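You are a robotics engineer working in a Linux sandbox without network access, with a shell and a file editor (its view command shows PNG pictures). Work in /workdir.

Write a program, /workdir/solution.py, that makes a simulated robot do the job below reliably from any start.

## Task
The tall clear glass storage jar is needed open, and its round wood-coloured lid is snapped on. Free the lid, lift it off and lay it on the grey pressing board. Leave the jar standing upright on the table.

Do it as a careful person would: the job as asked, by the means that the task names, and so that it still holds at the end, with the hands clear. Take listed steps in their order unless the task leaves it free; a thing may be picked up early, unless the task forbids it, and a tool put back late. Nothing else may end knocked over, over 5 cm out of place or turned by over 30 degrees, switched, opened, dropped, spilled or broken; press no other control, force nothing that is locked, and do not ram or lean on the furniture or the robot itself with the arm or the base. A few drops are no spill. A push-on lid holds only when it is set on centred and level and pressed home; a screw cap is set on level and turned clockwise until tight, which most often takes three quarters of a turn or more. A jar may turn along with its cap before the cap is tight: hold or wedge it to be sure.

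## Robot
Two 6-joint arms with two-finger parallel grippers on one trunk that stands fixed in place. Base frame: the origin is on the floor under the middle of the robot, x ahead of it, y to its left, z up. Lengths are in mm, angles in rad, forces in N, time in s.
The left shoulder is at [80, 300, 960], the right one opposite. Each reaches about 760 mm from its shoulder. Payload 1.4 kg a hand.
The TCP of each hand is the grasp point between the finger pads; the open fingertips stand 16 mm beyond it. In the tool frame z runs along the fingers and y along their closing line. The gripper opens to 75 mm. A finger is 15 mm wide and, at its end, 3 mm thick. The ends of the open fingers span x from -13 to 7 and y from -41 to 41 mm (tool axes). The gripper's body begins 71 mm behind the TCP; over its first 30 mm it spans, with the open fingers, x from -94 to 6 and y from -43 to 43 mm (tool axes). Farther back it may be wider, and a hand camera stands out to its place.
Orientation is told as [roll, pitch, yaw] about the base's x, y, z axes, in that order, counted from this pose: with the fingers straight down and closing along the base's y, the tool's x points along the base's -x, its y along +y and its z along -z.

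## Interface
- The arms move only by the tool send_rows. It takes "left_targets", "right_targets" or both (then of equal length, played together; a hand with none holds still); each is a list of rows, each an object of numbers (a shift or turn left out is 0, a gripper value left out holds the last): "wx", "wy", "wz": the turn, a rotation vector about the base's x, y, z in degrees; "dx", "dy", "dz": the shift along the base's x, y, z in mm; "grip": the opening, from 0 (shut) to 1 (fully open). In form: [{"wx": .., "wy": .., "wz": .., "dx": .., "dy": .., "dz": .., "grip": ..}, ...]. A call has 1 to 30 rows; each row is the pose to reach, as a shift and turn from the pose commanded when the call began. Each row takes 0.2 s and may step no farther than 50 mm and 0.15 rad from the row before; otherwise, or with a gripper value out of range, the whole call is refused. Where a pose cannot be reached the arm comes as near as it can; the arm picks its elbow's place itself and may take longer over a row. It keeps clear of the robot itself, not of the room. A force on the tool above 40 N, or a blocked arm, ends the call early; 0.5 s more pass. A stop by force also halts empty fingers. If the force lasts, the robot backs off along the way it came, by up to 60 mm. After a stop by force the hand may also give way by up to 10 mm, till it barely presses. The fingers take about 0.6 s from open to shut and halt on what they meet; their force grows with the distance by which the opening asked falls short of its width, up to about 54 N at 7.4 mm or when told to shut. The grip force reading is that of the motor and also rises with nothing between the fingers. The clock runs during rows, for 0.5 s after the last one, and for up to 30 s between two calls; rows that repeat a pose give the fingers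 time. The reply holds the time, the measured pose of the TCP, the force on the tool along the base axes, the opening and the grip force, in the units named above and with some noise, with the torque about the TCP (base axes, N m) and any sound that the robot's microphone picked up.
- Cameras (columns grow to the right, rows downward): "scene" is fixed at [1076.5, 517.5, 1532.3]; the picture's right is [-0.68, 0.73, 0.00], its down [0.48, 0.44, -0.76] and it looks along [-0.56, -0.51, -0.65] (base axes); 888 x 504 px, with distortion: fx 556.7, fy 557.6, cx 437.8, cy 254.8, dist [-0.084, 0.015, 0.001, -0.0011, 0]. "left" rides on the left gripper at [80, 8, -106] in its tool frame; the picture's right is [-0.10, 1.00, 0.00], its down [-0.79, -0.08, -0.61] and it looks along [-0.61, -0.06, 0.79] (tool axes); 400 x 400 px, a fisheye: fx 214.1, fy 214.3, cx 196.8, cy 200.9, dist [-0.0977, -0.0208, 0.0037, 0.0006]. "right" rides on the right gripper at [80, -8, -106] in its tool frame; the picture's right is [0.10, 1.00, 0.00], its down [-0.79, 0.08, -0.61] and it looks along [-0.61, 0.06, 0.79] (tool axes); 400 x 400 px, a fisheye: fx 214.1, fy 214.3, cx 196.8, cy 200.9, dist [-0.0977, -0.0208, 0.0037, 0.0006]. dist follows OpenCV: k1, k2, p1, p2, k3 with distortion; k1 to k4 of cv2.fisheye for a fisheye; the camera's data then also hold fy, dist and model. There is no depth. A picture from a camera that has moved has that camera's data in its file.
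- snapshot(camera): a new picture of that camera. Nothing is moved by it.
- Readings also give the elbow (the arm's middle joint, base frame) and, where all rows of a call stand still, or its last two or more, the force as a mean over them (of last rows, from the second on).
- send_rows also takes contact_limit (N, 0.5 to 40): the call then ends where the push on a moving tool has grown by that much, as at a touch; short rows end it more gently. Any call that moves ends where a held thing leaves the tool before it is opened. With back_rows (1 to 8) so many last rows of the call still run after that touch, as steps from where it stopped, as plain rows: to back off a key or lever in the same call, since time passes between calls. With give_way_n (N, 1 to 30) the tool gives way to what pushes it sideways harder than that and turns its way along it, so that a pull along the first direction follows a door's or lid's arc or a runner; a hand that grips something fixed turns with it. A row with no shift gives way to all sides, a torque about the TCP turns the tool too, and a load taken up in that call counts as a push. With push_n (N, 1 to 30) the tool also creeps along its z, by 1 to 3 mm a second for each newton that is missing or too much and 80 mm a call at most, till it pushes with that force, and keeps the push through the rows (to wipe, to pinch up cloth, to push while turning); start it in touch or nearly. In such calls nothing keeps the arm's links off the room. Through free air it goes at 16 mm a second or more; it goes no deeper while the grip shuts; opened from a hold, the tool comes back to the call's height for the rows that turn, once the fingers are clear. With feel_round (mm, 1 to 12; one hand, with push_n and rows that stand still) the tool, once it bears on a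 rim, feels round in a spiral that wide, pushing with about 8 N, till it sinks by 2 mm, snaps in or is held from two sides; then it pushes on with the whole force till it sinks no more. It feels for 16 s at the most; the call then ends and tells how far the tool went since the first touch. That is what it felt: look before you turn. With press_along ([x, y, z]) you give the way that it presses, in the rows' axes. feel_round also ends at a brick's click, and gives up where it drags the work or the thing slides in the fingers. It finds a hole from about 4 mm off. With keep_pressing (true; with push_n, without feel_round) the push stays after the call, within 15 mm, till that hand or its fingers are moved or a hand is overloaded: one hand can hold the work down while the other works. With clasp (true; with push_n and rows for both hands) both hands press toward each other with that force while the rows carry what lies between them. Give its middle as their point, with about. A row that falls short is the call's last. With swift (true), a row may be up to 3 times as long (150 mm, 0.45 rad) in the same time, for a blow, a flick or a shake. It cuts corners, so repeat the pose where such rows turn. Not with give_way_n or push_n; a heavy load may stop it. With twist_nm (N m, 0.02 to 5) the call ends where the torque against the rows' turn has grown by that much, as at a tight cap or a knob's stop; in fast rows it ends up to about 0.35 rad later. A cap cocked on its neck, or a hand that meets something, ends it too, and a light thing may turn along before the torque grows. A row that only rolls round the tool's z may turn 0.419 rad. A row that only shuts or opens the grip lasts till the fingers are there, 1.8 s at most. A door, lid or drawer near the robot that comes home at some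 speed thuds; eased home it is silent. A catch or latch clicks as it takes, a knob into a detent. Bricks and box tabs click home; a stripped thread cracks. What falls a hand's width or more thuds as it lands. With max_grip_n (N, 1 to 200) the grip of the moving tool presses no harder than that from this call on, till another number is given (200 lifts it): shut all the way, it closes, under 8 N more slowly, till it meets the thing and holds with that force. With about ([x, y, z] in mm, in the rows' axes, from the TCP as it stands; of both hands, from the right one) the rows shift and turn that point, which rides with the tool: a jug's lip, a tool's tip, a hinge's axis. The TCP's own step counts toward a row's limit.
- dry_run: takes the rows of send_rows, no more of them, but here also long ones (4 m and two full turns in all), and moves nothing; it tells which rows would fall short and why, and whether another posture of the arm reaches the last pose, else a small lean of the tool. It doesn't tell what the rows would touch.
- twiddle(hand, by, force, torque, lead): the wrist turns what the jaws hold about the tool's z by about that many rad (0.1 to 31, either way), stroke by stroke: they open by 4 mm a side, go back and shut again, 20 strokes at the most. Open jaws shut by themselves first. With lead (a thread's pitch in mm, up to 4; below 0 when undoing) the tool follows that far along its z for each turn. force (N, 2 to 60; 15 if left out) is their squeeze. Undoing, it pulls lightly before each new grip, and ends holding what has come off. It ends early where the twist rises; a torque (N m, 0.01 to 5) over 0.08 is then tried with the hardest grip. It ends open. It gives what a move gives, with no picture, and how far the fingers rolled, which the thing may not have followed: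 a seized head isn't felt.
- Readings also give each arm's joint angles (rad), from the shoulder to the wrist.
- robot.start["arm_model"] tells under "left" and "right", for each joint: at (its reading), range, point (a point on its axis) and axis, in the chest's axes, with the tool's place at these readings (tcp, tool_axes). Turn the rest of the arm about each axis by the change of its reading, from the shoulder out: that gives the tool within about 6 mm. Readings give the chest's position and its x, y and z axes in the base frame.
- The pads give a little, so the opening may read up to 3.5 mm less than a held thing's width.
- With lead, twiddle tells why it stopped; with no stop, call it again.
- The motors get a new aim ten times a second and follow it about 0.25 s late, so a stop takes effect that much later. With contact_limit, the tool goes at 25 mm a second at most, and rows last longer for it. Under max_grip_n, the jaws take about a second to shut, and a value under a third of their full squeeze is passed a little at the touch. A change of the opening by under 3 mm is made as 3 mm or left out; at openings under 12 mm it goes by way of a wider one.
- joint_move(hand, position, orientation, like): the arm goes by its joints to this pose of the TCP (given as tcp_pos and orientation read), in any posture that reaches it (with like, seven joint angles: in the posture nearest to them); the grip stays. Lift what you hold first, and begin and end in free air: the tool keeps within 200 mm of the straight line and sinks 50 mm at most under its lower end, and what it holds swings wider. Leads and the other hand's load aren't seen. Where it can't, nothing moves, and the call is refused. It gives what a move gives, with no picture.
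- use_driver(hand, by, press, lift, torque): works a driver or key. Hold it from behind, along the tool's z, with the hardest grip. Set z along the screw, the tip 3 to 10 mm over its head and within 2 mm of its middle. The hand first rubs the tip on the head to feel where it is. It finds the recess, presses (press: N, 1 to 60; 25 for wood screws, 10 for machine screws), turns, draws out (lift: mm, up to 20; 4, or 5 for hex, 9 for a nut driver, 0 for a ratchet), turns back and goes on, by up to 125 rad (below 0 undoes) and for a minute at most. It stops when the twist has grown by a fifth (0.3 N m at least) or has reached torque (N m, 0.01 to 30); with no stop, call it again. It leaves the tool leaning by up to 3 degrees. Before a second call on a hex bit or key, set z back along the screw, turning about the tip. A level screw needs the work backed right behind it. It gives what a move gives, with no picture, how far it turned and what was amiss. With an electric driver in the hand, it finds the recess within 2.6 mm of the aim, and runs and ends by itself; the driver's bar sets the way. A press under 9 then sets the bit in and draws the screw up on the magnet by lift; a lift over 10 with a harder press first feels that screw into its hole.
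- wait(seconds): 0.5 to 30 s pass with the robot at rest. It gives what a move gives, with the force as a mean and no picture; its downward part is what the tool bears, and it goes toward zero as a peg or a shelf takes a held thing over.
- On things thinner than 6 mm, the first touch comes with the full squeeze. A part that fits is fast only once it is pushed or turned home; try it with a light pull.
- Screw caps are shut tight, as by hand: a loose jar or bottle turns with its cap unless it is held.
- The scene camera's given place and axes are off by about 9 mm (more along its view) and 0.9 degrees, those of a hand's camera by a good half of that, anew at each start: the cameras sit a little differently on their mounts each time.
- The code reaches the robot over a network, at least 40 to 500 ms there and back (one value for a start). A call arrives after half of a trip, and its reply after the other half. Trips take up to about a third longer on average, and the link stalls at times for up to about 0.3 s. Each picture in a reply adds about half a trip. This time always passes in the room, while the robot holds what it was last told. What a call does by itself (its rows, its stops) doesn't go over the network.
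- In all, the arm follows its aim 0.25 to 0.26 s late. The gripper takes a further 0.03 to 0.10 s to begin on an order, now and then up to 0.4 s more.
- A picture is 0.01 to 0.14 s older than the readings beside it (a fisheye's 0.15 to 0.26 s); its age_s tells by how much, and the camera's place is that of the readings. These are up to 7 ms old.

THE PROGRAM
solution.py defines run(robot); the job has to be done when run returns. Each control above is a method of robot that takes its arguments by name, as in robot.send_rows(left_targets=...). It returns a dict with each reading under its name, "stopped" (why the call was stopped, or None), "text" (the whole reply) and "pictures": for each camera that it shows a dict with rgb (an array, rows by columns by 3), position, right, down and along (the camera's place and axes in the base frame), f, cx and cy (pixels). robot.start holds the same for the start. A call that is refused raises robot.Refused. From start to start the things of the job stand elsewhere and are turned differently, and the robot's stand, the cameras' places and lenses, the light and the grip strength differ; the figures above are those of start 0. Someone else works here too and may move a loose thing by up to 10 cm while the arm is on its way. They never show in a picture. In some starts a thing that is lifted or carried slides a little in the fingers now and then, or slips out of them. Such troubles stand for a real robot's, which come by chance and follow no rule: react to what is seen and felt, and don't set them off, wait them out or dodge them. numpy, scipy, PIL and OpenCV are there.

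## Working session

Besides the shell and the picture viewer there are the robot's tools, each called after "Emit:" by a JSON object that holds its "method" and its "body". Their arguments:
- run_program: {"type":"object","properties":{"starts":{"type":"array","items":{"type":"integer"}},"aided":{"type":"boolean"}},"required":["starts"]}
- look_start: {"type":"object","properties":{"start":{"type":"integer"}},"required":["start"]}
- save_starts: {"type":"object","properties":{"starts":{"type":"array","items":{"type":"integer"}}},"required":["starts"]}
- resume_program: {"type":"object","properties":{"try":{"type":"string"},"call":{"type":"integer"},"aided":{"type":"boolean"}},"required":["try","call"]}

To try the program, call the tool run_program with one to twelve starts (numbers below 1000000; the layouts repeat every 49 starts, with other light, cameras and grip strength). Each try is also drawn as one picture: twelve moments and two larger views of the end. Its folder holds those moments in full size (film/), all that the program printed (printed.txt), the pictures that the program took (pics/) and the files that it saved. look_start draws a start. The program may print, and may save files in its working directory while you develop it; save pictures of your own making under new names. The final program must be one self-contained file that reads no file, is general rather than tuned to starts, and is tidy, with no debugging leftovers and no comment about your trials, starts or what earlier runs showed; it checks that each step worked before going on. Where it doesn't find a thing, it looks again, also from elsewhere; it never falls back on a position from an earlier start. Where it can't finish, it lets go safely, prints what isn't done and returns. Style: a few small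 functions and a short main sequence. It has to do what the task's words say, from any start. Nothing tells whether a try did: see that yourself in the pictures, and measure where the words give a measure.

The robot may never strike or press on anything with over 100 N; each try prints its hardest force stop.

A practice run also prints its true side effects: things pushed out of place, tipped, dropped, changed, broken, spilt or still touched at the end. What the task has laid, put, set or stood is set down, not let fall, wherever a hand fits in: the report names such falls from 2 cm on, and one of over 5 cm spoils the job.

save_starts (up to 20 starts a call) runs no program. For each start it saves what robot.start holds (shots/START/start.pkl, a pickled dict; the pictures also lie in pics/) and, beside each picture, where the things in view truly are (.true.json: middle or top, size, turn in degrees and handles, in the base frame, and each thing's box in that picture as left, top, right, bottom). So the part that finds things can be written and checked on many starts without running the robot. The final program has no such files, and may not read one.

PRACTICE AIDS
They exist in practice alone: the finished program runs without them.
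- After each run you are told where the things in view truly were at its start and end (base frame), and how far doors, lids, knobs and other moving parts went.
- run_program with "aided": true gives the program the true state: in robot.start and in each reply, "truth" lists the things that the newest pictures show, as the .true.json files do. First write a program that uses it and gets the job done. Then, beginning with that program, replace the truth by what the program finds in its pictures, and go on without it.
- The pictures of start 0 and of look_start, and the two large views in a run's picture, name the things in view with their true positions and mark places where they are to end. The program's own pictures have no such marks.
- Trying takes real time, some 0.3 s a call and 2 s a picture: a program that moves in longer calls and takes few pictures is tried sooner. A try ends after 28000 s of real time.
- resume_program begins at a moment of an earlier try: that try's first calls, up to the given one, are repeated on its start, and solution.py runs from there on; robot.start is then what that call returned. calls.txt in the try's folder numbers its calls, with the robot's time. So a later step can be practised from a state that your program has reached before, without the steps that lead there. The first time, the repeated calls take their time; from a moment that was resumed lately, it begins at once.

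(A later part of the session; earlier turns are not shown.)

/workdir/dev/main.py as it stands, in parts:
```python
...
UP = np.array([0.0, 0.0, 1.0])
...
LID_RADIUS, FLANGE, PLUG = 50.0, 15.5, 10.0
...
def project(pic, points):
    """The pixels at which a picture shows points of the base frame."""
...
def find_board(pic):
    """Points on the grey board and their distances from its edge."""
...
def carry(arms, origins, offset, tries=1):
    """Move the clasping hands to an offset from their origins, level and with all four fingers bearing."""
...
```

```bash
cd /workdir && cat dev/main.py
```

```text
"""Open the glass jar and lay its lid on the pressing board.

The lid is wider than a gripper. Both hands clasp its side, pull it free and set it back on
the rim so that it overhangs; the left hand then takes it by its faces and lays it down.
Lengths are in mm, angles in degrees.
"""
import cv2
import numpy as np
from scipy.optimize import least_squares
from scipy.spatial import ConvexHull
from scipy.spatial.transform import Rotation

HANDS = ("left", "right")
UP = np.array([0.0, 0.0, 1.0])
TABLE_Z, BOARD_Z, RIM_Z = 750.0, 761.0, 914.0
LID_RADIUS, FLANGE, PLUG = 50.0, 15.5, 10.0
TIP = np.array([6.5, 0.0, 15.0])                  # between the fingertips, tool frame
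SHOULDER = np.array([60.0, 300.0, 960.0])         # of the left arm
STIFFNESS = np.array([80, 80, 80, 80, 10, 10, 10]) * 1e3    # of the joints, N mm / rad
CLASP_HEADING = {"left": -70, "right": 70}
INWARD = {"left": np.array([0.0, -1.0, 0.0]), "right": np.array([0.0, 1.0, 0.0])}
CLASP_PITCH, CLASP_DEPTH, SQUEEZE = 32, 39.0, 7.0
OVERHANG, PINCH_DEPTH, PINCH_SWING, PINCH_PITCH, LAY_PITCH = 36.0, 19.0, 25, 12, 30


class Unfinished(Exception):
    """Tells why the job cannot go on."""


def heading(angle):
    return np.array([np.cos(np.radians(angle)), np.sin(np.radians(angle)), 0.0])


def bearing(point):
    return np.degrees(np.arctan2(point[1] - SHOULDER[1], point[0] - SHOULDER[0]))


def tips_at(point, angle, pitch, roll=0):
    """The pose with the fingertips at a point, heading that way and dipped by pitch."""
    turn = Rotation.from_euler("ZYZ", [angle, 90 + pitch, roll], degrees=True)
    return point - turn.apply(TIP), turn


# ---------------------------------------------------------------- pictures

def project(pic, points):
    """The pixels at which a picture shows points of the base frame."""
    axes = np.array([pic["right"], pic["down"], pic["along"]])
    x, y, z = axes @ (np.atleast_2d(points) - pic["position"]).T
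    k = pic["dist"]
    if pic["model"] == "fisheye":
        r = np.hypot(x, y) + 1e-9
        angle = np.arctan2(r, z)
        scale = angle * np.polyval([*k[::-1], 1], angle ** 2) / r
    else:
        scale = np.polyval([k[4], k[1], k[0], 1], np.minimum((x * x + y * y) / (z * z), 2)) / z
    return np.c_[pic["f"] * x * scale + pic["cx"], pic["fy"] * y * scale + pic["cy"]]


def balanced(pic):
    """The picture's colours, scaled so that the white table top is 1."""
    rgb = cv2.GaussianBlur(pic["rgb"].astype(np.float32), (0, 0), 0.8)
    light = rgb.min(2)
    return rgb / np.median(rgb[light >= np.percentile(light, 80)], axis=0)


def outside(pixels, shape):
    """How far each pixel lies outside the convex hull of a shape."""
    sides = ConvexHull(shape).equations
    return (pixels @ sides[:, :2].T + sides[:, 2]).max(1)


def fit_lid(pic, outline, level):
    """The middle and tilt of a flange with that outline, and the misfit."""
    ring = np.array([LID_RADIUS * heading(angle) for angle in range(0, 360, 9)])
    edge = outline[outside(outline, outline) > -2]

    def misfit(x):
        flange = np.vstack([ring + side * (FLANGE + x[5]) / 2 * UP for side in (-1, 1)])
        shape = project(pic, x[:3] + Rotation.from_rotvec([*x[3:5], 0]).apply(flange))
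        return np.r_[outside(edge, shape) + 1.2, x[3:] * ([2000, 2000, 0.5] if level else [15, 15, 100])]

    (u, v), radius = cv2.minEnclosingCircle(outline.astype(np.float32))
    ray = np.array([u - pic["cx"], v - pic["cy"], pic["f"]]) @ [pic["right"], pic["down"], pic["along"]]
    fit = least_squares(misfit, [*(pic["position"] + ray * LID_RADIUS / radius), 0, 0, 0],
                        loss="soft_l1", f_scale=0.7, x_scale=[1, 1, 1, 0.02, 0.02, 1], max_nfev=40)
    return fit.x[:3], Rotation.from_rotvec([*fit.x[3:5], 0]), np.abs(fit.fun).mean() / radius


def find_lid(pic, level=True):
    """The middle and tilt of the lid's flange, or None."""
    r, g, b = balanced(pic).transpose(2, 0, 1)
    redness = 0.45 if pic["model"] == "fisheye" else 0.6       # the scene camera also sees the wooden floor
    wood = np.minimum(g - b - redness * (r - g), 3 * (r - g) + 0.5 * (g - b)) > np.minimum(0.097 * (r + 0.1), 0.08)
    wood = cv2.morphologyEx(wood.astype(np.uint8), cv2.MORPH_OPEN, np.ones((5, 5)))
    outlines = cv2.findContours(wood, cv2.RETR_EXTERNAL, cv2.CHAIN_APPROX_NONE)[0]
    fits = [fit_lid(pic, o[:, 0].astype(float), level) for o in outlines if cv2.contourArea(o) > 300]
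    fits = [f for f in fits if f[2] < 0.05 and np.all(np.abs(f[0] - [600, 50, 860]) < [400, 450, 170])]
    return min(fits, key=lambda f: f[2])[:2] if fits else None


def find_board(pic):
    """Points on the grey board and their distances from its edge."""
    cell = 5.0
    grid = np.mgrid[350:1100:cell, -300:600:cell, BOARD_Z:BOARD_Z + 1][..., 0].transpose(1, 2, 0)
    pixels = project(pic, grid.reshape(-1, 3)).astype(np.float32).reshape(*grid.shape[:2], 2)
    top = cv2.remap(balanced(pic), pixels, None, cv2.INTER_LINEAR)
    grey = (np.abs(top.mean(2) - 0.66) < 0.12) & (np.ptp(top, axis=2) < 0.07)
    grey = cv2.morphologyEx(grey.astype(np.uint8), cv2.MORPH_OPEN, np.ones((11, 11)))
    outlines = cv2.findContours(grey, cv2.RETR_EXTERNAL, cv2.CHAIN_APPROX_SIMPLE)[0]
    board = np.zeros_like(grey)
    if outlines:
        cv2.fillConvexPoly(board, cv2.convexHull(max(outlines, key=cv2.contourArea)), 1)
    return grid[board > 0], cell * cv2.distanceTransform(board, cv2.DIST_L2, 5)[board > 0]


def choose_spot(points, margins, jar):
    """A spot well inside the board, and a heading that keeps the hand off the jar."""
    options = []
    for swing in (0, -10, -20, -30):
        angles = bearing(points.T) + swing
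        back = -np.array([heading(angle) for angle in angles])
        to_jar = (jar - points) * [1, 1, 0]
        clearance = np.linalg.norm(to_jar - np.clip((to_jar * back).sum(1), 0, 320)[:, None] * back, axis=1)
        reach = np.linalg.norm(points - SHOULDER, axis=1)
        score = np.minimum(margins, 125) + 1.5 * np.minimum(clearance, 195) - 0.2 * np.maximum(reach, 620) + 0.3 * swing
        options.append((score.max(), points[score.argmax()], angles[score.argmax()]))
    return max(options, key=lambda option: option[0])[1:]


def find_fingertip(grey, pixel):
    """The end of the dark finger that rises toward that pixel."""
    u, v = pixel.round().astype(int) - 22
    window = grey[v:v + 52, u:u + 45]
    dark = window < (np.percentile(window[-10:], 10) + np.median(window[:10])) / 2
    labels = cv2.connectedComponents(dark.astype(np.uint8))[1]
    rows, columns = np.nonzero(labels == np.bincount(labels[-1][dark[-1]], minlength=1).argmax())
    return u + columns[rows <= rows.min() + 1].mean(), v + rows.min()


# ---------------------------------------------------------------- the robot

class Arms:
    """Moves by the readings and looks with corrected hand cameras."""

    def __init__(self, robot):
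        self.robot, self.reading, self.popped = robot, robot.start, False
        self.lean = {hand: Rotation.identity() for hand in HANDS}   # from the read to the true attitude
        self.mount = {hand: np.zeros(3) for hand in HANDS}          # camera's offset, tool frame
        self.strain = {hand: np.zeros(6) for hand in HANDS}         # commanded but not made

    def pose(self, hand):
        turn = Rotation.from_euler("xyz", self.reading[hand + "_orientation"]) * Rotation.from_euler("y", np.pi)
        return np.array(self.reading[hand + "_tcp_pos"], float), self.lean[hand] * turn

    def point(self, hand, local=TIP):
        position, turn = self.pose(hand)
        return position + turn.apply(local)

    def way(self, hand, position, turn):
        """The shift and the rotation vector from a hand's pose to another."""
        here, attitude = self.pose(hand)
        return np.r_[position - here, (turn * attitude.inv()).as_rotvec(degrees=True)]

    def shift(self, moves, speed=200, grip=None):
        """Add a shift, or a shift and a rotation vector, to each hand's command."""
        moves = {hand: np.r_[move, 0, 0, 0][:6] for hand, move in moves.items()}
        count = max(max(np.linalg.norm(m[:3]) * 5 / speed, np.linalg.norm(m[3:]) / 7) for m in moves.values())
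        shares = [*np.linspace(0, 1, min(int(count), 28) + 2)[1:], 1]
        extra = {} if grip is None else {"grip": grip}
        before = {hand: self.pose(hand) for hand in moves}
        self.reading = self.robot.send_rows(**{
            hand + "_targets": [dict(zip(("dx", "dy", "dz", "wx", "wy", "wz"), (move * s).tolist()), **extra) for s in shares]
            for hand, move in moves.items()})
        self.popped |= "heard: pop" in self.reading["text"]
        for hand, move in moves.items():
            self.strain[hand] += move + self.way(hand, *before[hand])

    def go(self, goals, speed=200, tries=1, grip=None):
        """Move to poses, again while the soft joints leave a hand short of its own."""
        for attempt in range(tries):
            moves = {hand: self.way(hand, *goal) for hand, goal in goals.items()}
            if attempt and max(np.linalg.norm(m[:3]) for m in moves.values()) < 2:
                break
            self.shift(moves, speed, grip)

    def give(self, hand, force):
        """The change of command that bends a hand's soft joints until its fingertips push with a force."""
        model = self.robot.start["arm_model"][hand]
        turn, origin, axes, points = Rotation.identity(), np.array(self.reading["chest position"]), [], []
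        for angle, at, point, axis in zip(self.reading[hand + "_joint angles"], model["at"], model["point"], model["axis"]):
            axes.append(turn.apply(axis))
            points.append(origin + turn.apply(point))
            turn = turn * Rotation.from_rotvec(np.multiply(axis, angle - at))
            origin = points[-1] - turn.apply(point)
        bend = np.cross(axes, self.point(hand) - points) @ force / STIFFNESS
        return np.r_[bend @ np.cross(axes, self.pose(hand)[0] - points), np.degrees(bend @ axes)]

    def look(self, camera):
        pic = dict(self.robot.snapshot(camera=camera)["pictures"][camera])
        if camera in HANDS:
            position, turn = self.pose(camera)
            pic.update({axis: self.lean[camera].apply(pic[axis]) for axis in ("right", "down", "along")})
            pic["position"] = position + self.lean[camera].apply(pic["position"] - position) + turn.apply(self.mount[camera])
        return pic

    def calibrate(self, hand):
        """Find where a hand's camera sits, from its view of the open fingertips."""
        pic, turn = self.look(hand), self.pose(hand)[1]
        grey = np.maximum(balanced(pic), balanced(self.robot.start["pictures"][hand])).max(2)
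        tips = np.array([self.point(hand, TIP + [0, side * 39.5, 0]) for side in (-1, 1)])
        seen = [find_fingertip(grey, pixel) for pixel in project(pic, tips)]
        self.mount[hand] += least_squares(lambda x: (project(pic, tips - turn.apply(x)) - seen).ravel(), np.zeros(3)).x


# ---------------------------------------------------------------- steps

def park(arms):
    """Lift both hands and draw them back, clear of the table and of the scene camera's view."""
    arms.shift({hand: max(1030 - arms.pose(hand)[0][2], 0) * UP for hand in HANDS})
    arms.go({hand: tips_at(np.array([290, side * 300, 1030]), 0, 70) for hand, side in zip(HANDS, (1, -1))}, grip=1)


def line_up(arms, lids, pose_for, stations):
    """Steer hands by their cameras through stations (distance, height) before the lid.

    The first station lies above the lid and also levels the hands. Returns where each
    hand sees the lid, or None if it was lost or was moved.
    """
    for number, station in enumerate(stations):
        for _ in range(4):
            arms.go({hand: pose_for(hand, lids[hand], *station) for hand in lids}, speed=100 if number else 200, tries=3 if number else 1)
            seen = {hand: find_lid(arms.look(hand), level=number > 0) for hand in lids}
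            if None in seen.values():
                return None
            for hand, (middle, tilt) in seen.items():
                position = arms.pose(hand)[0]
                arms.lean[hand] = tilt.inv() * arms.lean[hand]
                seen[hand] = position + tilt.inv().apply(middle - position)
            change = np.array([seen[hand] - lids[hand] for hand in lids])
            lids = seen
            if number and np.abs(change).max() > 25:
                return None
            if np.all(np.abs(change) < ([8, 8, 3] if number else 15)):
                break
    return lids


def clasp_pose(hand, lid, distance, height):
    angle = CLASP_HEADING[hand]
    return tips_at(lid - (CLASP_DEPTH + distance) * heading(angle) + height * UP, angle, CLASP_PITCH)


def pinch_pose(hand, lid, distance, height):
    angle = bearing(lid) + PINCH_SWING
    return tips_at(lid - (LID_RADIUS + distance) * heading(angle) + (height - PLUG / 2) * UP, angle, PINCH_PITCH + height / 7, 90)


def clasp(arms, lids):
    """Close in until both hands bear on the lid's side, then squeeze."""
    for gap in range(14, -20, -3):
        arms.go({hand: clasp_pose(hand, lids[hand] - gap * INWARD[hand], 0, -3) for hand in HANDS}, speed=25)
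        if gap > 7:
            arms.strain = {hand: np.zeros(6) for hand in HANDS}
        elif sum(arms.strain[hand][:3] @ INWARD[hand] for hand in HANDS) > 16:
            arms.shift({hand: arms.give(hand, SQUEEZE * (INWARD[hand] - 0.15 * UP)) for hand in HANDS}, speed=25)
            return True
    return False


def carry(arms, origins, offset, tries=1):
    """Move the clasping hands to an offset from their origins, level and with all four fingers bearing."""
    for _ in range(tries):
        ways = {hand: origins[hand] + offset - arms.point(hand) for hand in HANDS}
        common = np.mean(list(ways.values()), axis=0)
        spread = (arms.reading["left_ft_torque"][2] - arms.reading["right_ft_torque"][2]) / 2
        tighten = np.clip(15 * spread, 0, 4)        # this torque grows as the rear fingers lose their load
        if np.linalg.norm(common) > 2.5:
            arms.shift({hand: [*common[:2], ways[hand][2]] + tighten * INWARD[hand] for hand in HANDS}, speed=25)


def pull(arms, origins):
    """Lift the clasped lid until its seal has let go."""
    for _ in range(8):
        rise = np.mean([arms.point(hand)[2] - origins[hand][2] for hand in HANDS])
        if arms.popped or rise > PLUG:
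            break
        carry(arms, origins, (rise + 7) * UP)
    return arms.popped


def unclasp(arms):
    arms.shift({hand: -arms.strain[hand] for hand in HANDS}, speed=25)
    arms.shift({hand: [-3, 0, 5] - 30 * INWARD[hand] for hand in HANDS}, speed=40)


def free_lid(arms, lid):
    """Pull the lid free and set it on the rim, overhanging. Returns where it then lies, or None."""
    lids = line_up(arms, dict.fromkeys(HANDS, lid), clasp_pose, [(47, 85), (22, 0)])
    if not lids:
        return None
    aside = -OVERHANG * heading(bearing(lid) + PINCH_SWING)
    if clasp(arms, lids):
        origins = {hand: arms.point(hand) for hand in HANDS}
        if pull(arms, origins):
            carry(arms, origins, (PLUG + 10) * UP, tries=3)
            for share in np.linspace(0.2, 1, 5):
                carry(arms, origins, (PLUG + 10) * UP + share * aside)
            carry(arms, origins, PLUG * UP + aside, tries=4)
    unclasp(arms)
    seen = {hand: find_lid(arms.look(hand)) for hand in HANDS}
    moves = [seen[hand][0] - lids[hand] for hand in HANDS if seen[hand]]
    if moves and abs(np.mean(moves, axis=0)[2] - PLUG) < 5 and np.mean(moves, axis=0) @ aside > 20 * OVERHANG:
        return np.mean(list(lids.values()), axis=0) + np.mean(moves, axis=0)
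    return None


def holding(arms):
    return 15 < arms.reading["left_gripper_width"] < 35


def take_lid(arms, lid):
    """Pinch the overhanging lid by its faces and lift it off."""
    lids = line_up(arms, {"left": lid}, pinch_pose, [(45, 90), (25, 0)])
    if not lids:
        return False
    arms.go({"left": pinch_pose("left", lids["left"], -PINCH_DEPTH, 0)}, speed=40, tries=2)
    arms.shift({"left": 0 * UP}, grip=0)
    arms.shift({"left": 70 * UP}, speed=70)
    return holding(arms)


def touch_down(arms, local):
    """Lower the left hand until a point that rides with it rests on something."""
    start = arms.point("left", local)[2]
    for step in range(1, 16):
        arms.shift({"left": -7 * UP}, speed=35)
        if arms.point("left", local)[2] - (start - 7 * step) > 9:
            return True
    return False


def lay_lid(arms, spot, angle):
    """Rest the lid's far edge on the board, let its near edge down on the lower finger and draw that out."""
    tips = spot - (LID_RADIUS - PINCH_DEPTH) * heading(angle)
    for height in (240, 85):
        arms.go({"left": tips_at(tips + height * UP, angle, LAY_PITCH, 90)}, speed=120)
        if not holding(arms):
            return
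    touch_down(arms, TIP + [0, -12, 2 * LID_RADIUS - PINCH_DEPTH])
    arms.shift({"left": 0 * UP}, grip=0.7)
    touch_down(arms, TIP + [0, -29, 0])
    arms.shift({"left": 12 * UP})
    arms.shift({"left": -55 * heading(angle)}, speed=40)


def locate(arms):
    """Where the lid is, at the height of the jar's rim or of the board, and whether it lies on the board."""
    pic = arms.look("scene")
    found = find_lid(pic)
    if not found:
        raise Unfinished("the lid is not in sight")
    ray = found[0] - pic["position"]
    height = RIM_Z + FLANGE / 2 if found[0][2] > 870 else BOARD_Z + PLUG + FLANGE / 2
    lid = pic["position"] + ray * (height - pic["position"][2]) / ray[2]
    points, margins = find_board(pic)
    return lid, height < RIM_Z and margins[np.linalg.norm(points - lid, axis=1).argmin()] > LID_RADIUS - 10


def run(robot):
    arms = Arms(robot)
    park(arms)
    for hand in HANDS:
        arms.calibrate(hand)
    for _ in range(5):
        jar, done = locate(arms)
        if done:
            print("The lid lies on the board.")
            return
        if jar[2] < RIM_Z:
            raise Unfinished("the lid lies on the table")
        lid = free_lid(arms, jar)
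        park(arms)
        if lid is not None:
            board = find_board(arms.look("scene"))
            if take_lid(arms, lid):
                lay_lid(arms, *choose_spot(*board, lid + OVERHANG * heading(bearing(lid) + PINCH_SWING)))
            park(arms)
```

View /workdir/runs/020_start2/film.png

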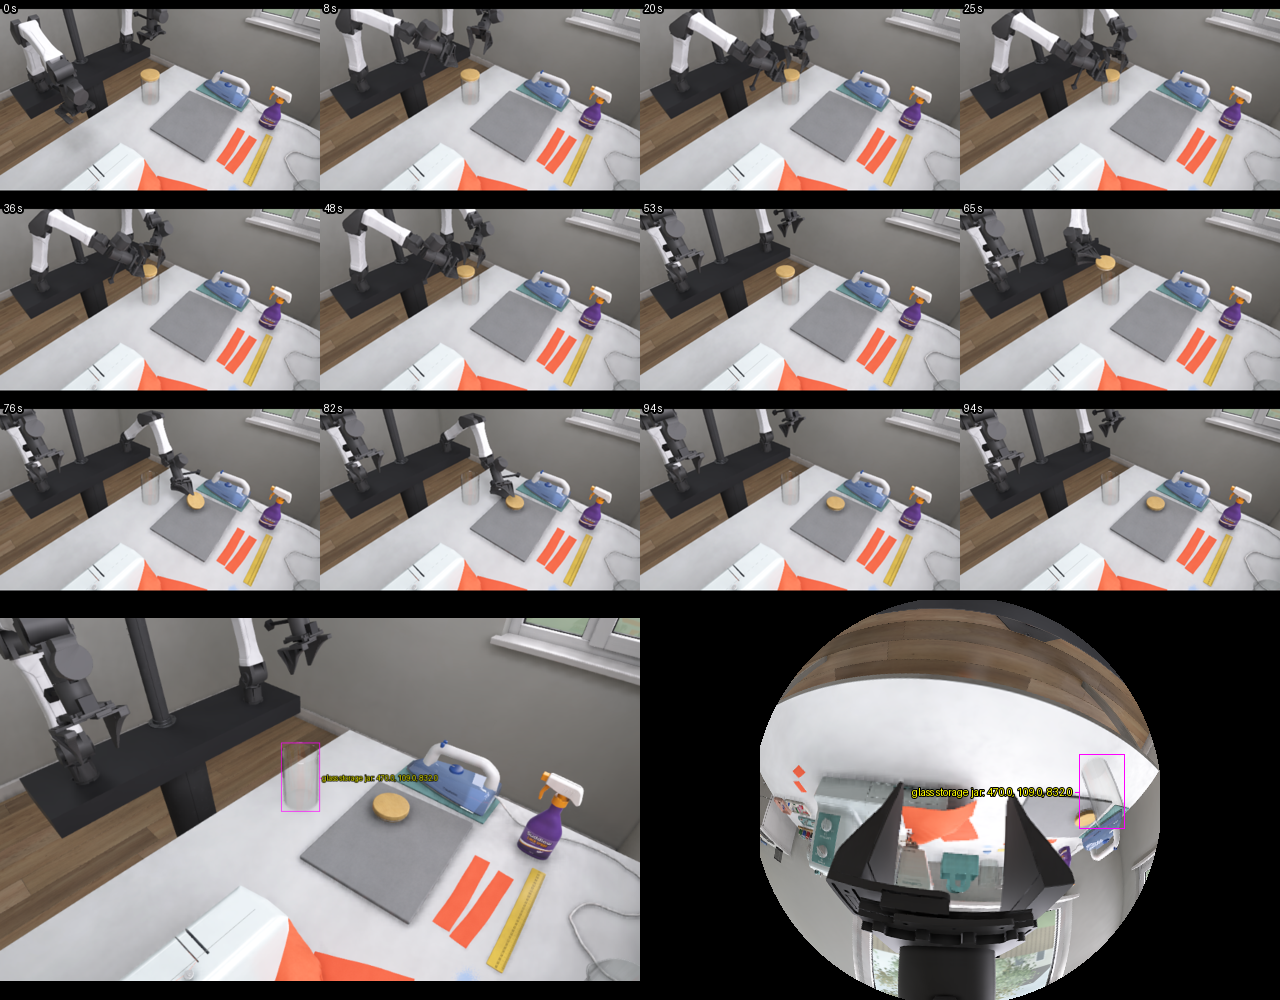

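```bash
cd /workdir && cat dev/spy.py dev/build.sh dev/brief.py dev/att.py dev/view.py; ls runs/020_start2; cat runs/020_start2/printed.txt
```

```text
# ======================= development wrapper =======================
import pickle as _pickle, sys as _sys, traceback as _tb
np.set_printoptions(precision=1, suppress=True, linewidth=200)
_run = run
WATCH = globals().get('WATCH', ())
class _Spy:
    def __init__(s, robot):
        s.r = robot; s.start = robot.start; s.Refused = robot.Refused; s.log = [dict(robot.start)]; s.out = open('trace.txt', 'w'); s.n = 0
    def say(s, *a): print(*a, file=s.out); s.out.flush()
    def __getattr__(s, name):
        def call(**kw):
            rep = getattr(s.r, name)(**kw); s.n += 1
            st = [f.name + ':' + str(f.lineno) for f in _tb.extract_stack()[:-1] if f.filename == _tb.extract_stack()[-1].filename and f.name not in ('run', 'shift', 'look')]
            s.log.append(dict(rep, call=name, kw=kw, stack=st))
            line = '%3d %s ' % (s.n, '>'.join(x.split(':')[0] for x in st))
            if name == 'snapshot':
                line += 'SNAP ' + kw['camera'] + ' ' + ' '.join('%s%s t%s' % (t['name'][:3], np.array(t['centre']), t['tilt']) for t in rep.get('truth') or [] if t['name'] in ('lid', 'glass storage jar'))
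            elif 'clock' in rep:
                line += 't%.0f' % rep['clock']
                for h in HANDS:
                    if h + '_targets' in kw:
                        r = kw[h + '_targets'][-1]
                        line += ' | %s d%s p%s F%s T%s w%.0f' % (h[0], np.array([r.get(k, 0) for k in ('dx', 'dy', 'dz')]), np.array(rep[h + '_tcp_pos']), np.array(rep[h + '_force']).round().astype(int), (np.array(rep[h + '_ft_torque'])*100).round().astype(int), rep[h + '_gripper_width'])
                if rep['stopped']: line += ' STOPPED ' + str(rep['stopped'])
                for l in rep['text'].split('\n'):
                    if not l.startswith(('clock', 'left', 'right', 'chest')): line += ' !! ' + l
            if name == 'send_rows' and (st[-1].split(':')[0] in WATCH or len(st) > 1 and st[-2].split(':')[0] + '>go' in WATCH) and s.start.get('truth') is not None:
                p = s.r.snapshot(camera='left'); s.n += 1; s.log.append(dict(p, call='snapshot', kw={}, stack=st))
                line += '  => ' + ' '.join('%s%s t%s' % (t['name'][:3], np.array(t['centre']).astype(int), t['tilt']) for t in p.get('truth') or [] if t['name'] in ('lid', 'glass storage jar'))
            s.say(' '.join(line.split()).replace('[ ', '[').replace('. ', ' ').replace('.]', ']'))
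            return rep
        return call
_find = find_lid
def run(robot):
    global find_lid
    spy = _Spy(robot)
    def find_lid(pic, *a, **k):
        r = _find(pic, *a, **k); spy.log[-1]['used'] = {q: v for q, v in pic.items() if q != 'rgb'}; spy.log[-1]['fit'] = r
        spy.say('        lid', None if r is None else (r[0], r[1].as_rotvec(degrees=True)[:2]))
        return r
    try:
        _run(spy)
    except Exception:
        print(_tb.format_exc()[-160:])
    _pickle.dump(spy.log, open('log.pkl', 'wb'))
#!/bin/bash
# usage: build.sh [watched function names...]
cd /workdir
{ cat dev/main.py; printf '\nWATCH = ('; for w in "$@"; do printf '"%s",' "$w"; done; echo ')'; cat dev/spy.py; } > solution.py
python3 -m py_compile solution.py
import sys,re,glob
# compact trace: call, function, positions, forces and the truth
run=sys.argv[1]; pat=sys.argv[2] if len(sys.argv)>2 else '.'
for f in sorted(glob.glob(f'/workdir/runs/{run}*/trace.txt')):
    print('==',f.split('/')[-2]); last=False
    for l in open(f):
        l=l.strip()
        if l.startswith('lid'):
            if last: print('     ',re.sub(r'array|[() ]|(?<=\d)\.(?!\d)','',l))
            continue
        last=bool(re.search(pat,l))
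        if not last: continue
        l=re.sub(r' T\[[^\]]*\]| t\d+(?= \|)| w75|; the commanded.*?one| STOPPED.*(?= !! stopped)|free_lid>|heard: ','',l)
        l=re.sub(r'-?\d+\.\d+',lambda m:str(int(round(float(m.group())))),l)
        print(l.replace(' ]',']').replace('| l ','L').replace('| r ','R').replace('] ',']'))
import pickle,numpy as np,sys
np.set_printoptions(precision=1,suppress=True,linewidth=220)
from scipy.spatial.transform import Rotation as R
log=pickle.load(open(f'/workdir/runs/{sys.argv[1]}/log.pkl','rb'))
for i in range(int(sys.argv[2]),int(sys.argv[3])):
    r=log[i]
    if r['call']!='send_rows': continue
    s=f'{i}'
    for h in ('left','right'):
        t=R.from_euler('xyz',r[h+'_orientation'])*R.from_euler('y',np.pi)
        e=t.as_euler('ZYZ',degrees=True)-[0,90,0]
        tips=sorted([r[h+'_tcp_pos']+t.apply([6.5,sd*37.5,15]) for sd in (-1,1)],key=lambda p:p[0])
        s+=f' | {e.round().astype(int)} rear{tips[0].round().astype(int)} front{tips[1].round().astype(int)} T{(np.array(r[h+"_ft_torque"])*100).round().astype(int)}'
        if len(sys.argv)>4: s+=str((np.array(r[h+'_joint angles'])[[0,1,3,4,5,6]]*1000).astype(int))
    print(' '.join(s.split()))
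import sys; sys.path.insert(0,'/workdir/dev')
import pickle, numpy as np, cv2
from main import *
from mont import mont
def draw(p,c,tilt,im,k):
    for z in (-7.75,7.75):
        uv=project(p,c+tilt.apply([50*heading(a)+z*UP for a in range(0,360,6)]))
        cv2.polylines(im,[((uv*k+(k-1)/2)*16).round().astype(np.int32)],True,(255,0,0),1,cv2.LINE_AA,4)
if __name__=='__main__':
    log=pickle.load(open(f'/workdir/runs/{sys.argv[1]}/log.pkl','rb'))
    ids=[int(a) for a in sys.argv[2].split(',')] if len(sys.argv)>2 and sys.argv[2]!='all' else [i for i,r in enumerate(log) if r.get('call')=='snapshot']
    full=len(sys.argv)>3
    ims=[]
    for i in ids:
        (c,p),=log[i]['pictures'].items(); k=1 if full else 2
        im=cv2.resize(p['rgb'][...,::-1],None,fx=k,fy=k,interpolation=cv2.INTER_CUBIC)
        if log[i].get('fit'): draw(log[i]['used'],*log[i]['fit'][:2],im,k)
        ims.append(cv2.resize(im,(400,227)) if c=='scene' else im if full else im[200:480,200:600])
    mont(ims,'/workdir/dev/m0.png',4,1,ids)
calls.txt
film
film.png
log.pkl
pics
printed.txt
solution.py
trace.txt
un(spy)
    ~~~~^^^^^
  File "solution.py", line 381, in run
    raise Unfinished("the lid lies on the table")
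<run_path>.Unfinished: the lid lies on the table
```

```bash
cd /workdir && python3 dev/brief.py 020_start2 'lay_lid|locate|take_lid' | tail -40; cat > /tmp/b.py <<'E'
import sys; sys.path.insert(0,'/workdir/dev')
import pickle, numpy as np, cv2
from main import *
log=pickle.load(open('/workdir/runs/020_start2/log.pkl','rb'))
ims=[]
for i,r in enumerate(log):
    if r.get('call')=='snapshot' and 'scene' in r['pictures']:
        p=r['pictures']['scene']; pts,m=find_board(p)
        im=p['rgb'][...,::-1].copy()
        for (u,v),mm in zip(project(p,pts),m):
            if mm<6: cv2.circle(im,(int(u),int(v)),1,(0,0,255),-1)
        ims.append(im[100:480,300:800]); print(i,len(pts),m.max(),[ (t['name'],t['centre'],t.get('size')) for t in r['truth'] if t['name'] in('lid',) or 'board' in t['name']], r.get('fit'))
cv2.imwrite('/workdir/dev/m0.png',np.hstack(ims))
E
python3 /tmp/b.py
```

```text
== 020_start2
5 locate SNAP scene gla[469 110 832]t0 lid[469 110 917]t0
      lid[467.6,91.8,955.4],[-0,0]
63 take_lid>line_up>go Ld[40 -193 -26]p[330 105 1031]F[0 -1 2]
64 take_lid>line_up SNAP left gla[470 109 832]t0 lid[437 108 927]t0
      lid[425.7,97.2,939.7],[-4.6,1.7]
65 take_lid>line_up>go Ld[9 -2 -91]p[339 102 940]F[-1 0 3]
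66 take_lid>line_up SNAP left gla[470 109 832]t0 lid[437 108 927]t0
      lid[425.9,106.1,941],[-0,0]
67 take_lid>go Ld[41 0 -1]p[377 104 937]F[-2 2 1]
68 take_lid>go Ld[3 -2 2]p[380 102 934]F[0 0 -3]
69 take_lid Ld[0 0 0]p[382 100 947]F[-2 2 1]w25 => gla[470 109 832]t0 lid[440 107 928]t8
71 take_lid Ld[0 0 70]p[380 103 1001]F[0 0 -4]w25 => gla[470 109 832]t0 lid[438 110 979]t11
73 lay_lid>go Ld[262 141 7]p[639 241 1014]F[-4 0 -1]w25 => gla[470 109 832]t0 lid[681 227 973]t30
75 lay_lid>go Ld[3 3 -160]p[646 244 855]F[0 0 1]w25 => gla[470 109 832]t0 lid[689 229 817]t28
77 lay_lid>touch_down Ld[-0 -0 -7]p[646 244 849]F[1 0 1]w25 => gla[470 109 832]t0 lid[688 230 811]t28
79 lay_lid>touch_down Ld[-0 -0 -7]p[645 244 841]F[-1 0 2]w25 => gla[470 109 832]t0 lid[687 230 802]t29
81 lay_lid>touch_down Ld[-0 -0 -7]p[645 245 835]F[-2 0 2]w25 => gla[470 109 832]t0 lid[687 230 796]t29
83 lay_lid>touch_down Ld[-0 -0 -7]p[646 244 831]F[-4 0 1]w25 => gla[470 109 832]t0 lid[689 230 793]t28
85 lay_lid>touch_down Ld[-0 -0 -7]p[648 244 830]F[-4 1 4]w25 => gla[470 109 832]t0 lid[692 230 793]t27
87 lay_lid Ld[0 0 0]p[647 244 824]F[-2 0 2]w53 => gla[470 109 832]t0 lid[686 231 785]t14
89 lay_lid>touch_down Ld[-0 -0 -7]p[645 243 814]F[-4 0 2]w53 => gla[470 109 832]t0 lid[684 232 780]t7
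91 lay_lid>touch_down Ld[-0 -0 -7]p[647 243 812]F[0 1 1]w53 => gla[470 109 832]t0 lid[686 232 779]t6
93 lay_lid>touch_down Ld[-0 -0 -7]p[650 244 812]F[-4 0 4]w53 => gla[470 109 832]t0 lid[690 231 779]t5
95 lay_lid>touch_down Ld[-0 -0 -7]p[654 243 811]F[0 0 2]w52 => gla[470 109 832]t0 lid[695 230 778]t5
97 lay_lid Ld[0 0 12]p[654 243 813]F[4 -1 -2]w52 => gla[470 109 832]t0 lid[695 230 778]t5
99 lay_lid Ld[-49 24 -0]p[605 264 812]F[4 0 -1]w52 => gla[470 109 832]t0 lid[693 230 775]t0
103 locate SNAP scene gla[470 109 832]t0
      lid[666.7,232.1,795.2],[-0,0]Traceback (most recent call last):
  File "/tmp/b.py", line 12, in <module>
    ims.append(im[100:480,300:800]); print(i,len(pts),m.max(),[ (t['name'],t['centre'],t.get('size')) for t in r['truth'] if t['name'] in('lid',) or 'board' in t['name']], r.get('fit'))
                                                                           ~^^^^^^^^^^
KeyError: 'centre'
```

View /workdir/dev/m0.png

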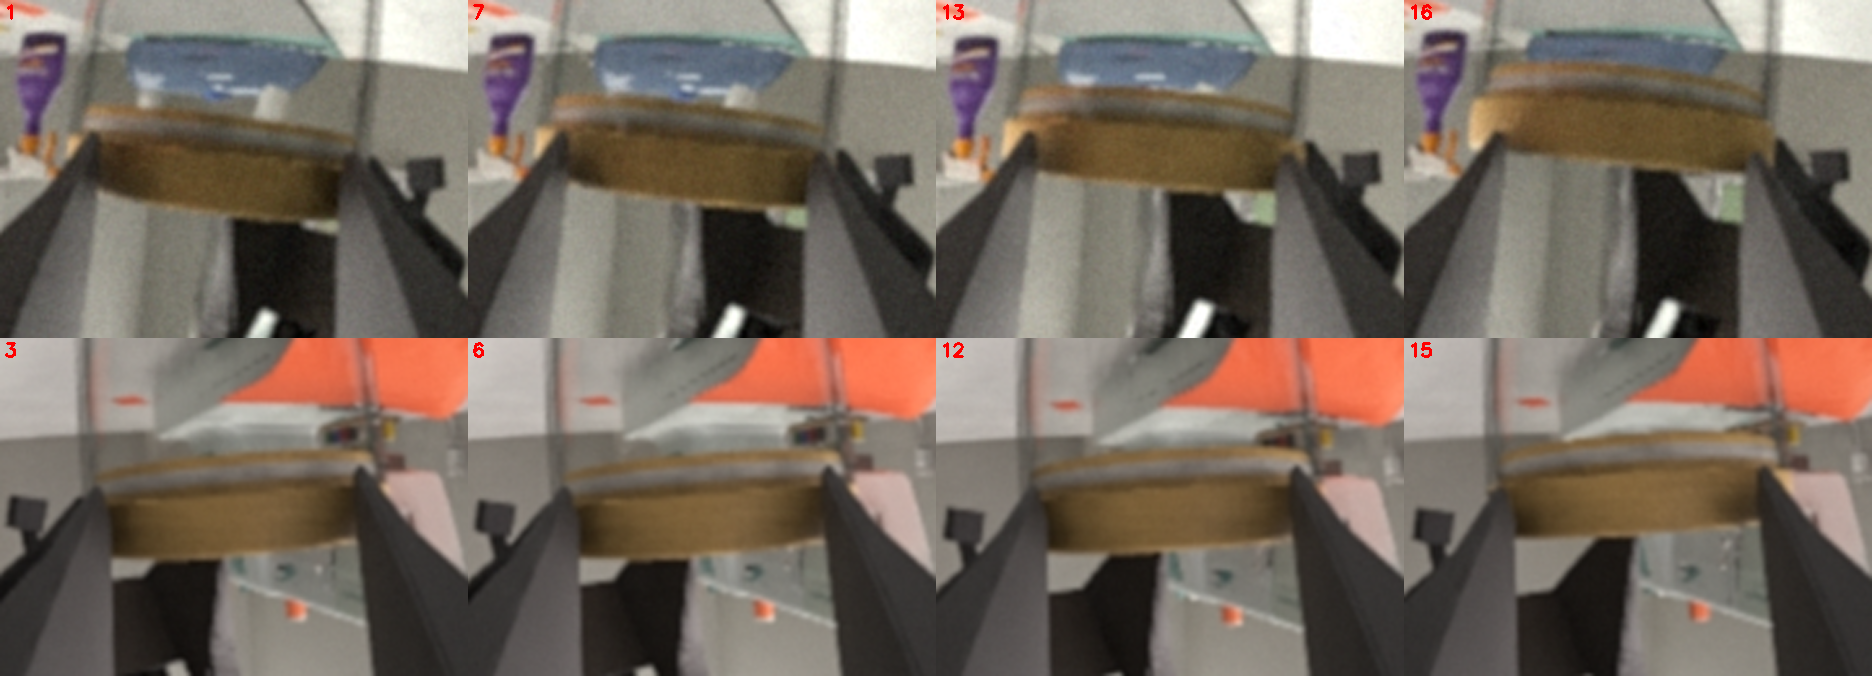

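```bash
cd /workdir && sed -i "s/\[ (t\['name'\],t\['centre'\],t.get('size')) for t/[ t for t/" /tmp/b.py && python3 /tmp/b.py
```

```text
5 4775 156.969 [{'name': 'pressing board', 'top': [754.0, 145.0, 761.0], 'size': [370.0, 290.0], 'yaw': -86.0}, {'name': 'lid', 'centre': [469.0, 110.0, 917.0], 'size': [100.0, 100.0, 25.0], 'yaw': -10.0, 'tilt': 0, 'foot_top_z': [904.0, 930.0]}] (array([467.57718095,  91.77117858, 955.38360139]), Rotation.from_matrix(array([[ 1.00000000e+00, -7.09002123e-11,  1.94358123e-05],
                            [-7.09002123e-11,  1.00000000e+00,  7.29583215e-06],
                            [-1.94358123e-05, -7.29583215e-06,  1.00000000e+00]])))
62 4776 156.969 [{'name': 'pressing board', 'top': [754.0, 145.0, 761.0], 'size': [370.0, 290.0], 'yaw': -86.0}, {'name': 'lid', 'centre': [437.0, 108.0, 927.0], 'size': [100.0, 100.0, 25.0], 'yaw': -9.0, 'tilt': 0, 'foot_top_z': [914.0, 939.0]}] None
103 4284 155.0 [{'name': 'pressing board', 'top': [754.0, 145.0, 761.0], 'size': [370.0, 290.0], 'yaw': -86.0}] (array([666.74602873, 232.05159565, 795.17072455]), Rotation.from_matrix(array([[ 1.00000000e+00, -1.02883403e-11,  1.70941899e-05],
                            [-1.02883403e-11,  1.00000000e+00,  1.20372365e-06],
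                            [-1.70941899e-05, -1.20372365e-06,  1.00000000e+00]])))
```

View /workdir/dev/m0.png

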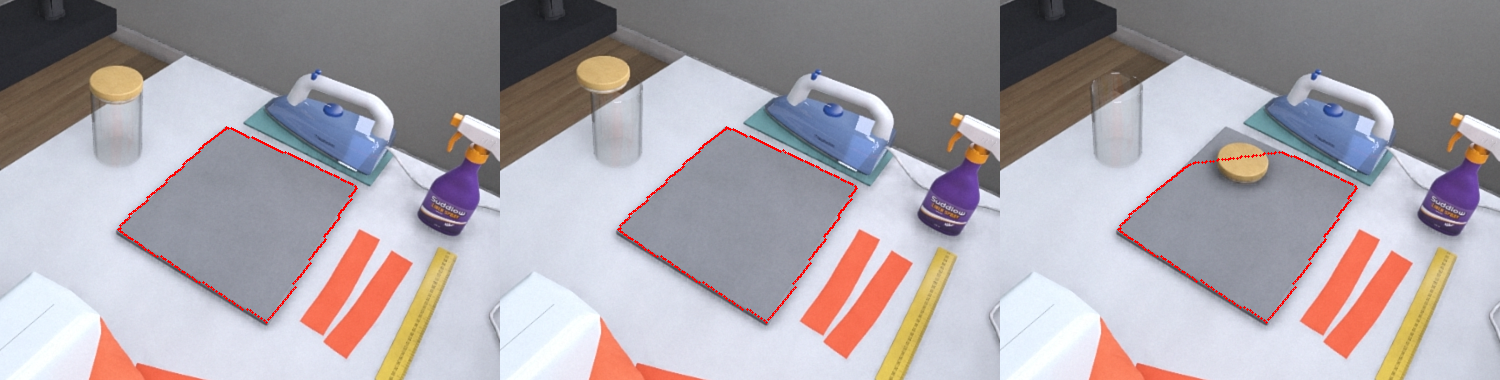

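```bash
cd /workdir && for s in 0 1 2 3 4 5 7 8; do echo -n "s$s: "; grep -E 'carry|unclasp' runs/020_start$s/trace.txt | grep -oE 'lid\[[^]]*\] t[0-9]+' | sed -E 's/lid\[[0-9-]+ +[0-9-]+ +([0-9]+)\] t/\1\//' | tr '\n' ' '; echo; grep -E 'take_lid>line_up SNAP' runs/020_start$s/trace.txt | tail -1 | cut -c30-; grep -E ' take_lid t' runs/020_start$s/trace.txt | grep -oE 'w[0-9]+ =>.*'; done; grep -h 'heard' runs/020_*/trace.txt | grep -oE '^[0-9]+ [a-z_>]+|heard.*' | paste - - 
```

```text
s0: 919/1 927/2 935/4 942/5 933/5 937/5 935/5 935/4 929/3 927/1 927/0 927/0 927/0 
 gla[471 -134 832] t0 lid[440 -118 927] t0
w25 => gla[471 -134 832] t0 lid[443 -119 929] t7
w25 => gla[471 -134 832] t0 lid[441 -116 973] t10
s1: 918/1 919/1 925/3 934/3 943/2 935/3 936/2 934/3 935/2 930/2 928/2 927/2 927/0 
 gla[422 -18 832] t0 lid[391 -7 927] t0
w25 => gla[422 -18 832] t0 lid[393 -8 928] t7
w24 => gla[422 -18 832] t0 lid[391 -6 978] t11
s2: 919/1 926/2 935/2 945/2 933/2 936/2 934/2 937/2 929/2 929/2 928/2 927/1 927/0 
 gla[470 109 832] t0 lid[437 108 927] t0
w25 => gla[470 109 832] t0 lid[440 107 928] t8
w25 => gla[470 109 832] t0 lid[438 110 979] t11
s3: 918/1 920/2 928/3 934/3 935/3 942/2 933/3 936/3 936/3 934/3 930/2 929/2 927/2 927/0 
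 gla[519 28 832] t0 lid[487 31 927] t0
w25 => gla[519 28 832] t0 lid[490 30 928] t8
w24 => gla[519 28 832] t0 lid[486 34 975] t12
s4: 918/1 919/1 930/2 935/2 941/2 935/2 938/1 936/2 936/2 931/1 927/1 927/1 927/0 
 gla[391 6 832] t0 lid[361 14 927] t0
w25 => gla[391 6 832] t0 lid[363 13 928] t7
w25 => gla[391 6 832] t0 lid[362 15 984] t9
s5: 918/0 929/1 936/1 933/2 936/4 934/5 935/5 934/5 930/5 929/4 928/3 927/1 927/0 
 gla[575 111 832] t0 lid[541 105 927] t0
w25 => gla[576 111 832] t0 lid[546 106 927] t0
w25 => gla[576 111 832] t0 lid[544 107 975] t3
s7: 918/2 920/2 928/3 937/4 943/3 935/3 937/3 934/3 936/3 933/3 928/3 927/2 927/0 
 gla[424 -31 832] t0 lid[396 -22 927] t0
w25 => gla[424 -31 832] t0 lid[399 -24 929] t10
w25 => gla[424 -31 832] t0 lid[397 -21 979] t12
s8: 918/1 919/1 926/3 934/3 943/2 935/2 936/2 936/2 936/2 931/2 929/2 927/2 927/1 927/0 
 gla[461 24 832] t0 lid[429 29 927] t0
w25 => gla[461 24 832] t0 lid[431 28 928] t5
w25 => gla[461 24 832] t0 lid[430 30 984] t7
26 free_lid>pull>carry	heard: pop => gla[472 -134 833] t1 lid[474 -134 919] t1
26 free_lid>pull>carry	heard: pop => gla[423 -18 833] t1 lid[425 -18 919] t1
32 free_lid>pull>carry	heard: pop => gla[471 109 833] t1 lid[473 109 919] t1
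25 free_lid>pull>carry	heard: pop => gla[520 29 833] t1 lid[521 29 920] t2
28 free_lid>pull>carry	heard: pop => gla[392 6 833] t1 lid[395 6 919] t1
26 free_lid>pull>carry	heard: pop => gla[575 111 832] t0 lid[576 110 918] t0
28 free_lid>pull>carry	heard: pop => gla[426 -32 833] t1 lid[428 -33 920] t2
25 free_lid>pull>carry	heard: pop => gla[462 23 832] t1 lid[463 23 919] t1
```

```bash
cd /workdir && cp dev/main.py dev/main_v3.py && python3 - <<'E'
s=open('dev/main.py').read()
s=s.replace('''        cv2.fillConvexPoly(board, cv2.convexHull(max(outlines, key=cv2.contourArea)), 1)
''','''        cv2.fillConvexPoly(board, cv2.boxPoints(cv2.minAreaRect(max(outlines, key=cv2.contourArea))).round().astype(int), 1)
''')
s=s.replace('''            carry(arms, origins, PLUG * UP + aside, tries=4)
    unclasp''','''            carry(arms, origins, PLUG * UP + aside, tries=4)
        else:
            carry(arms, origins, 0 * UP, tries=3)
    unclasp''')
open('dev/main.py','w').write(s)
E
python3 /tmp/b.py >/dev/null; dev/build.sh
```

```text
(no output)
```

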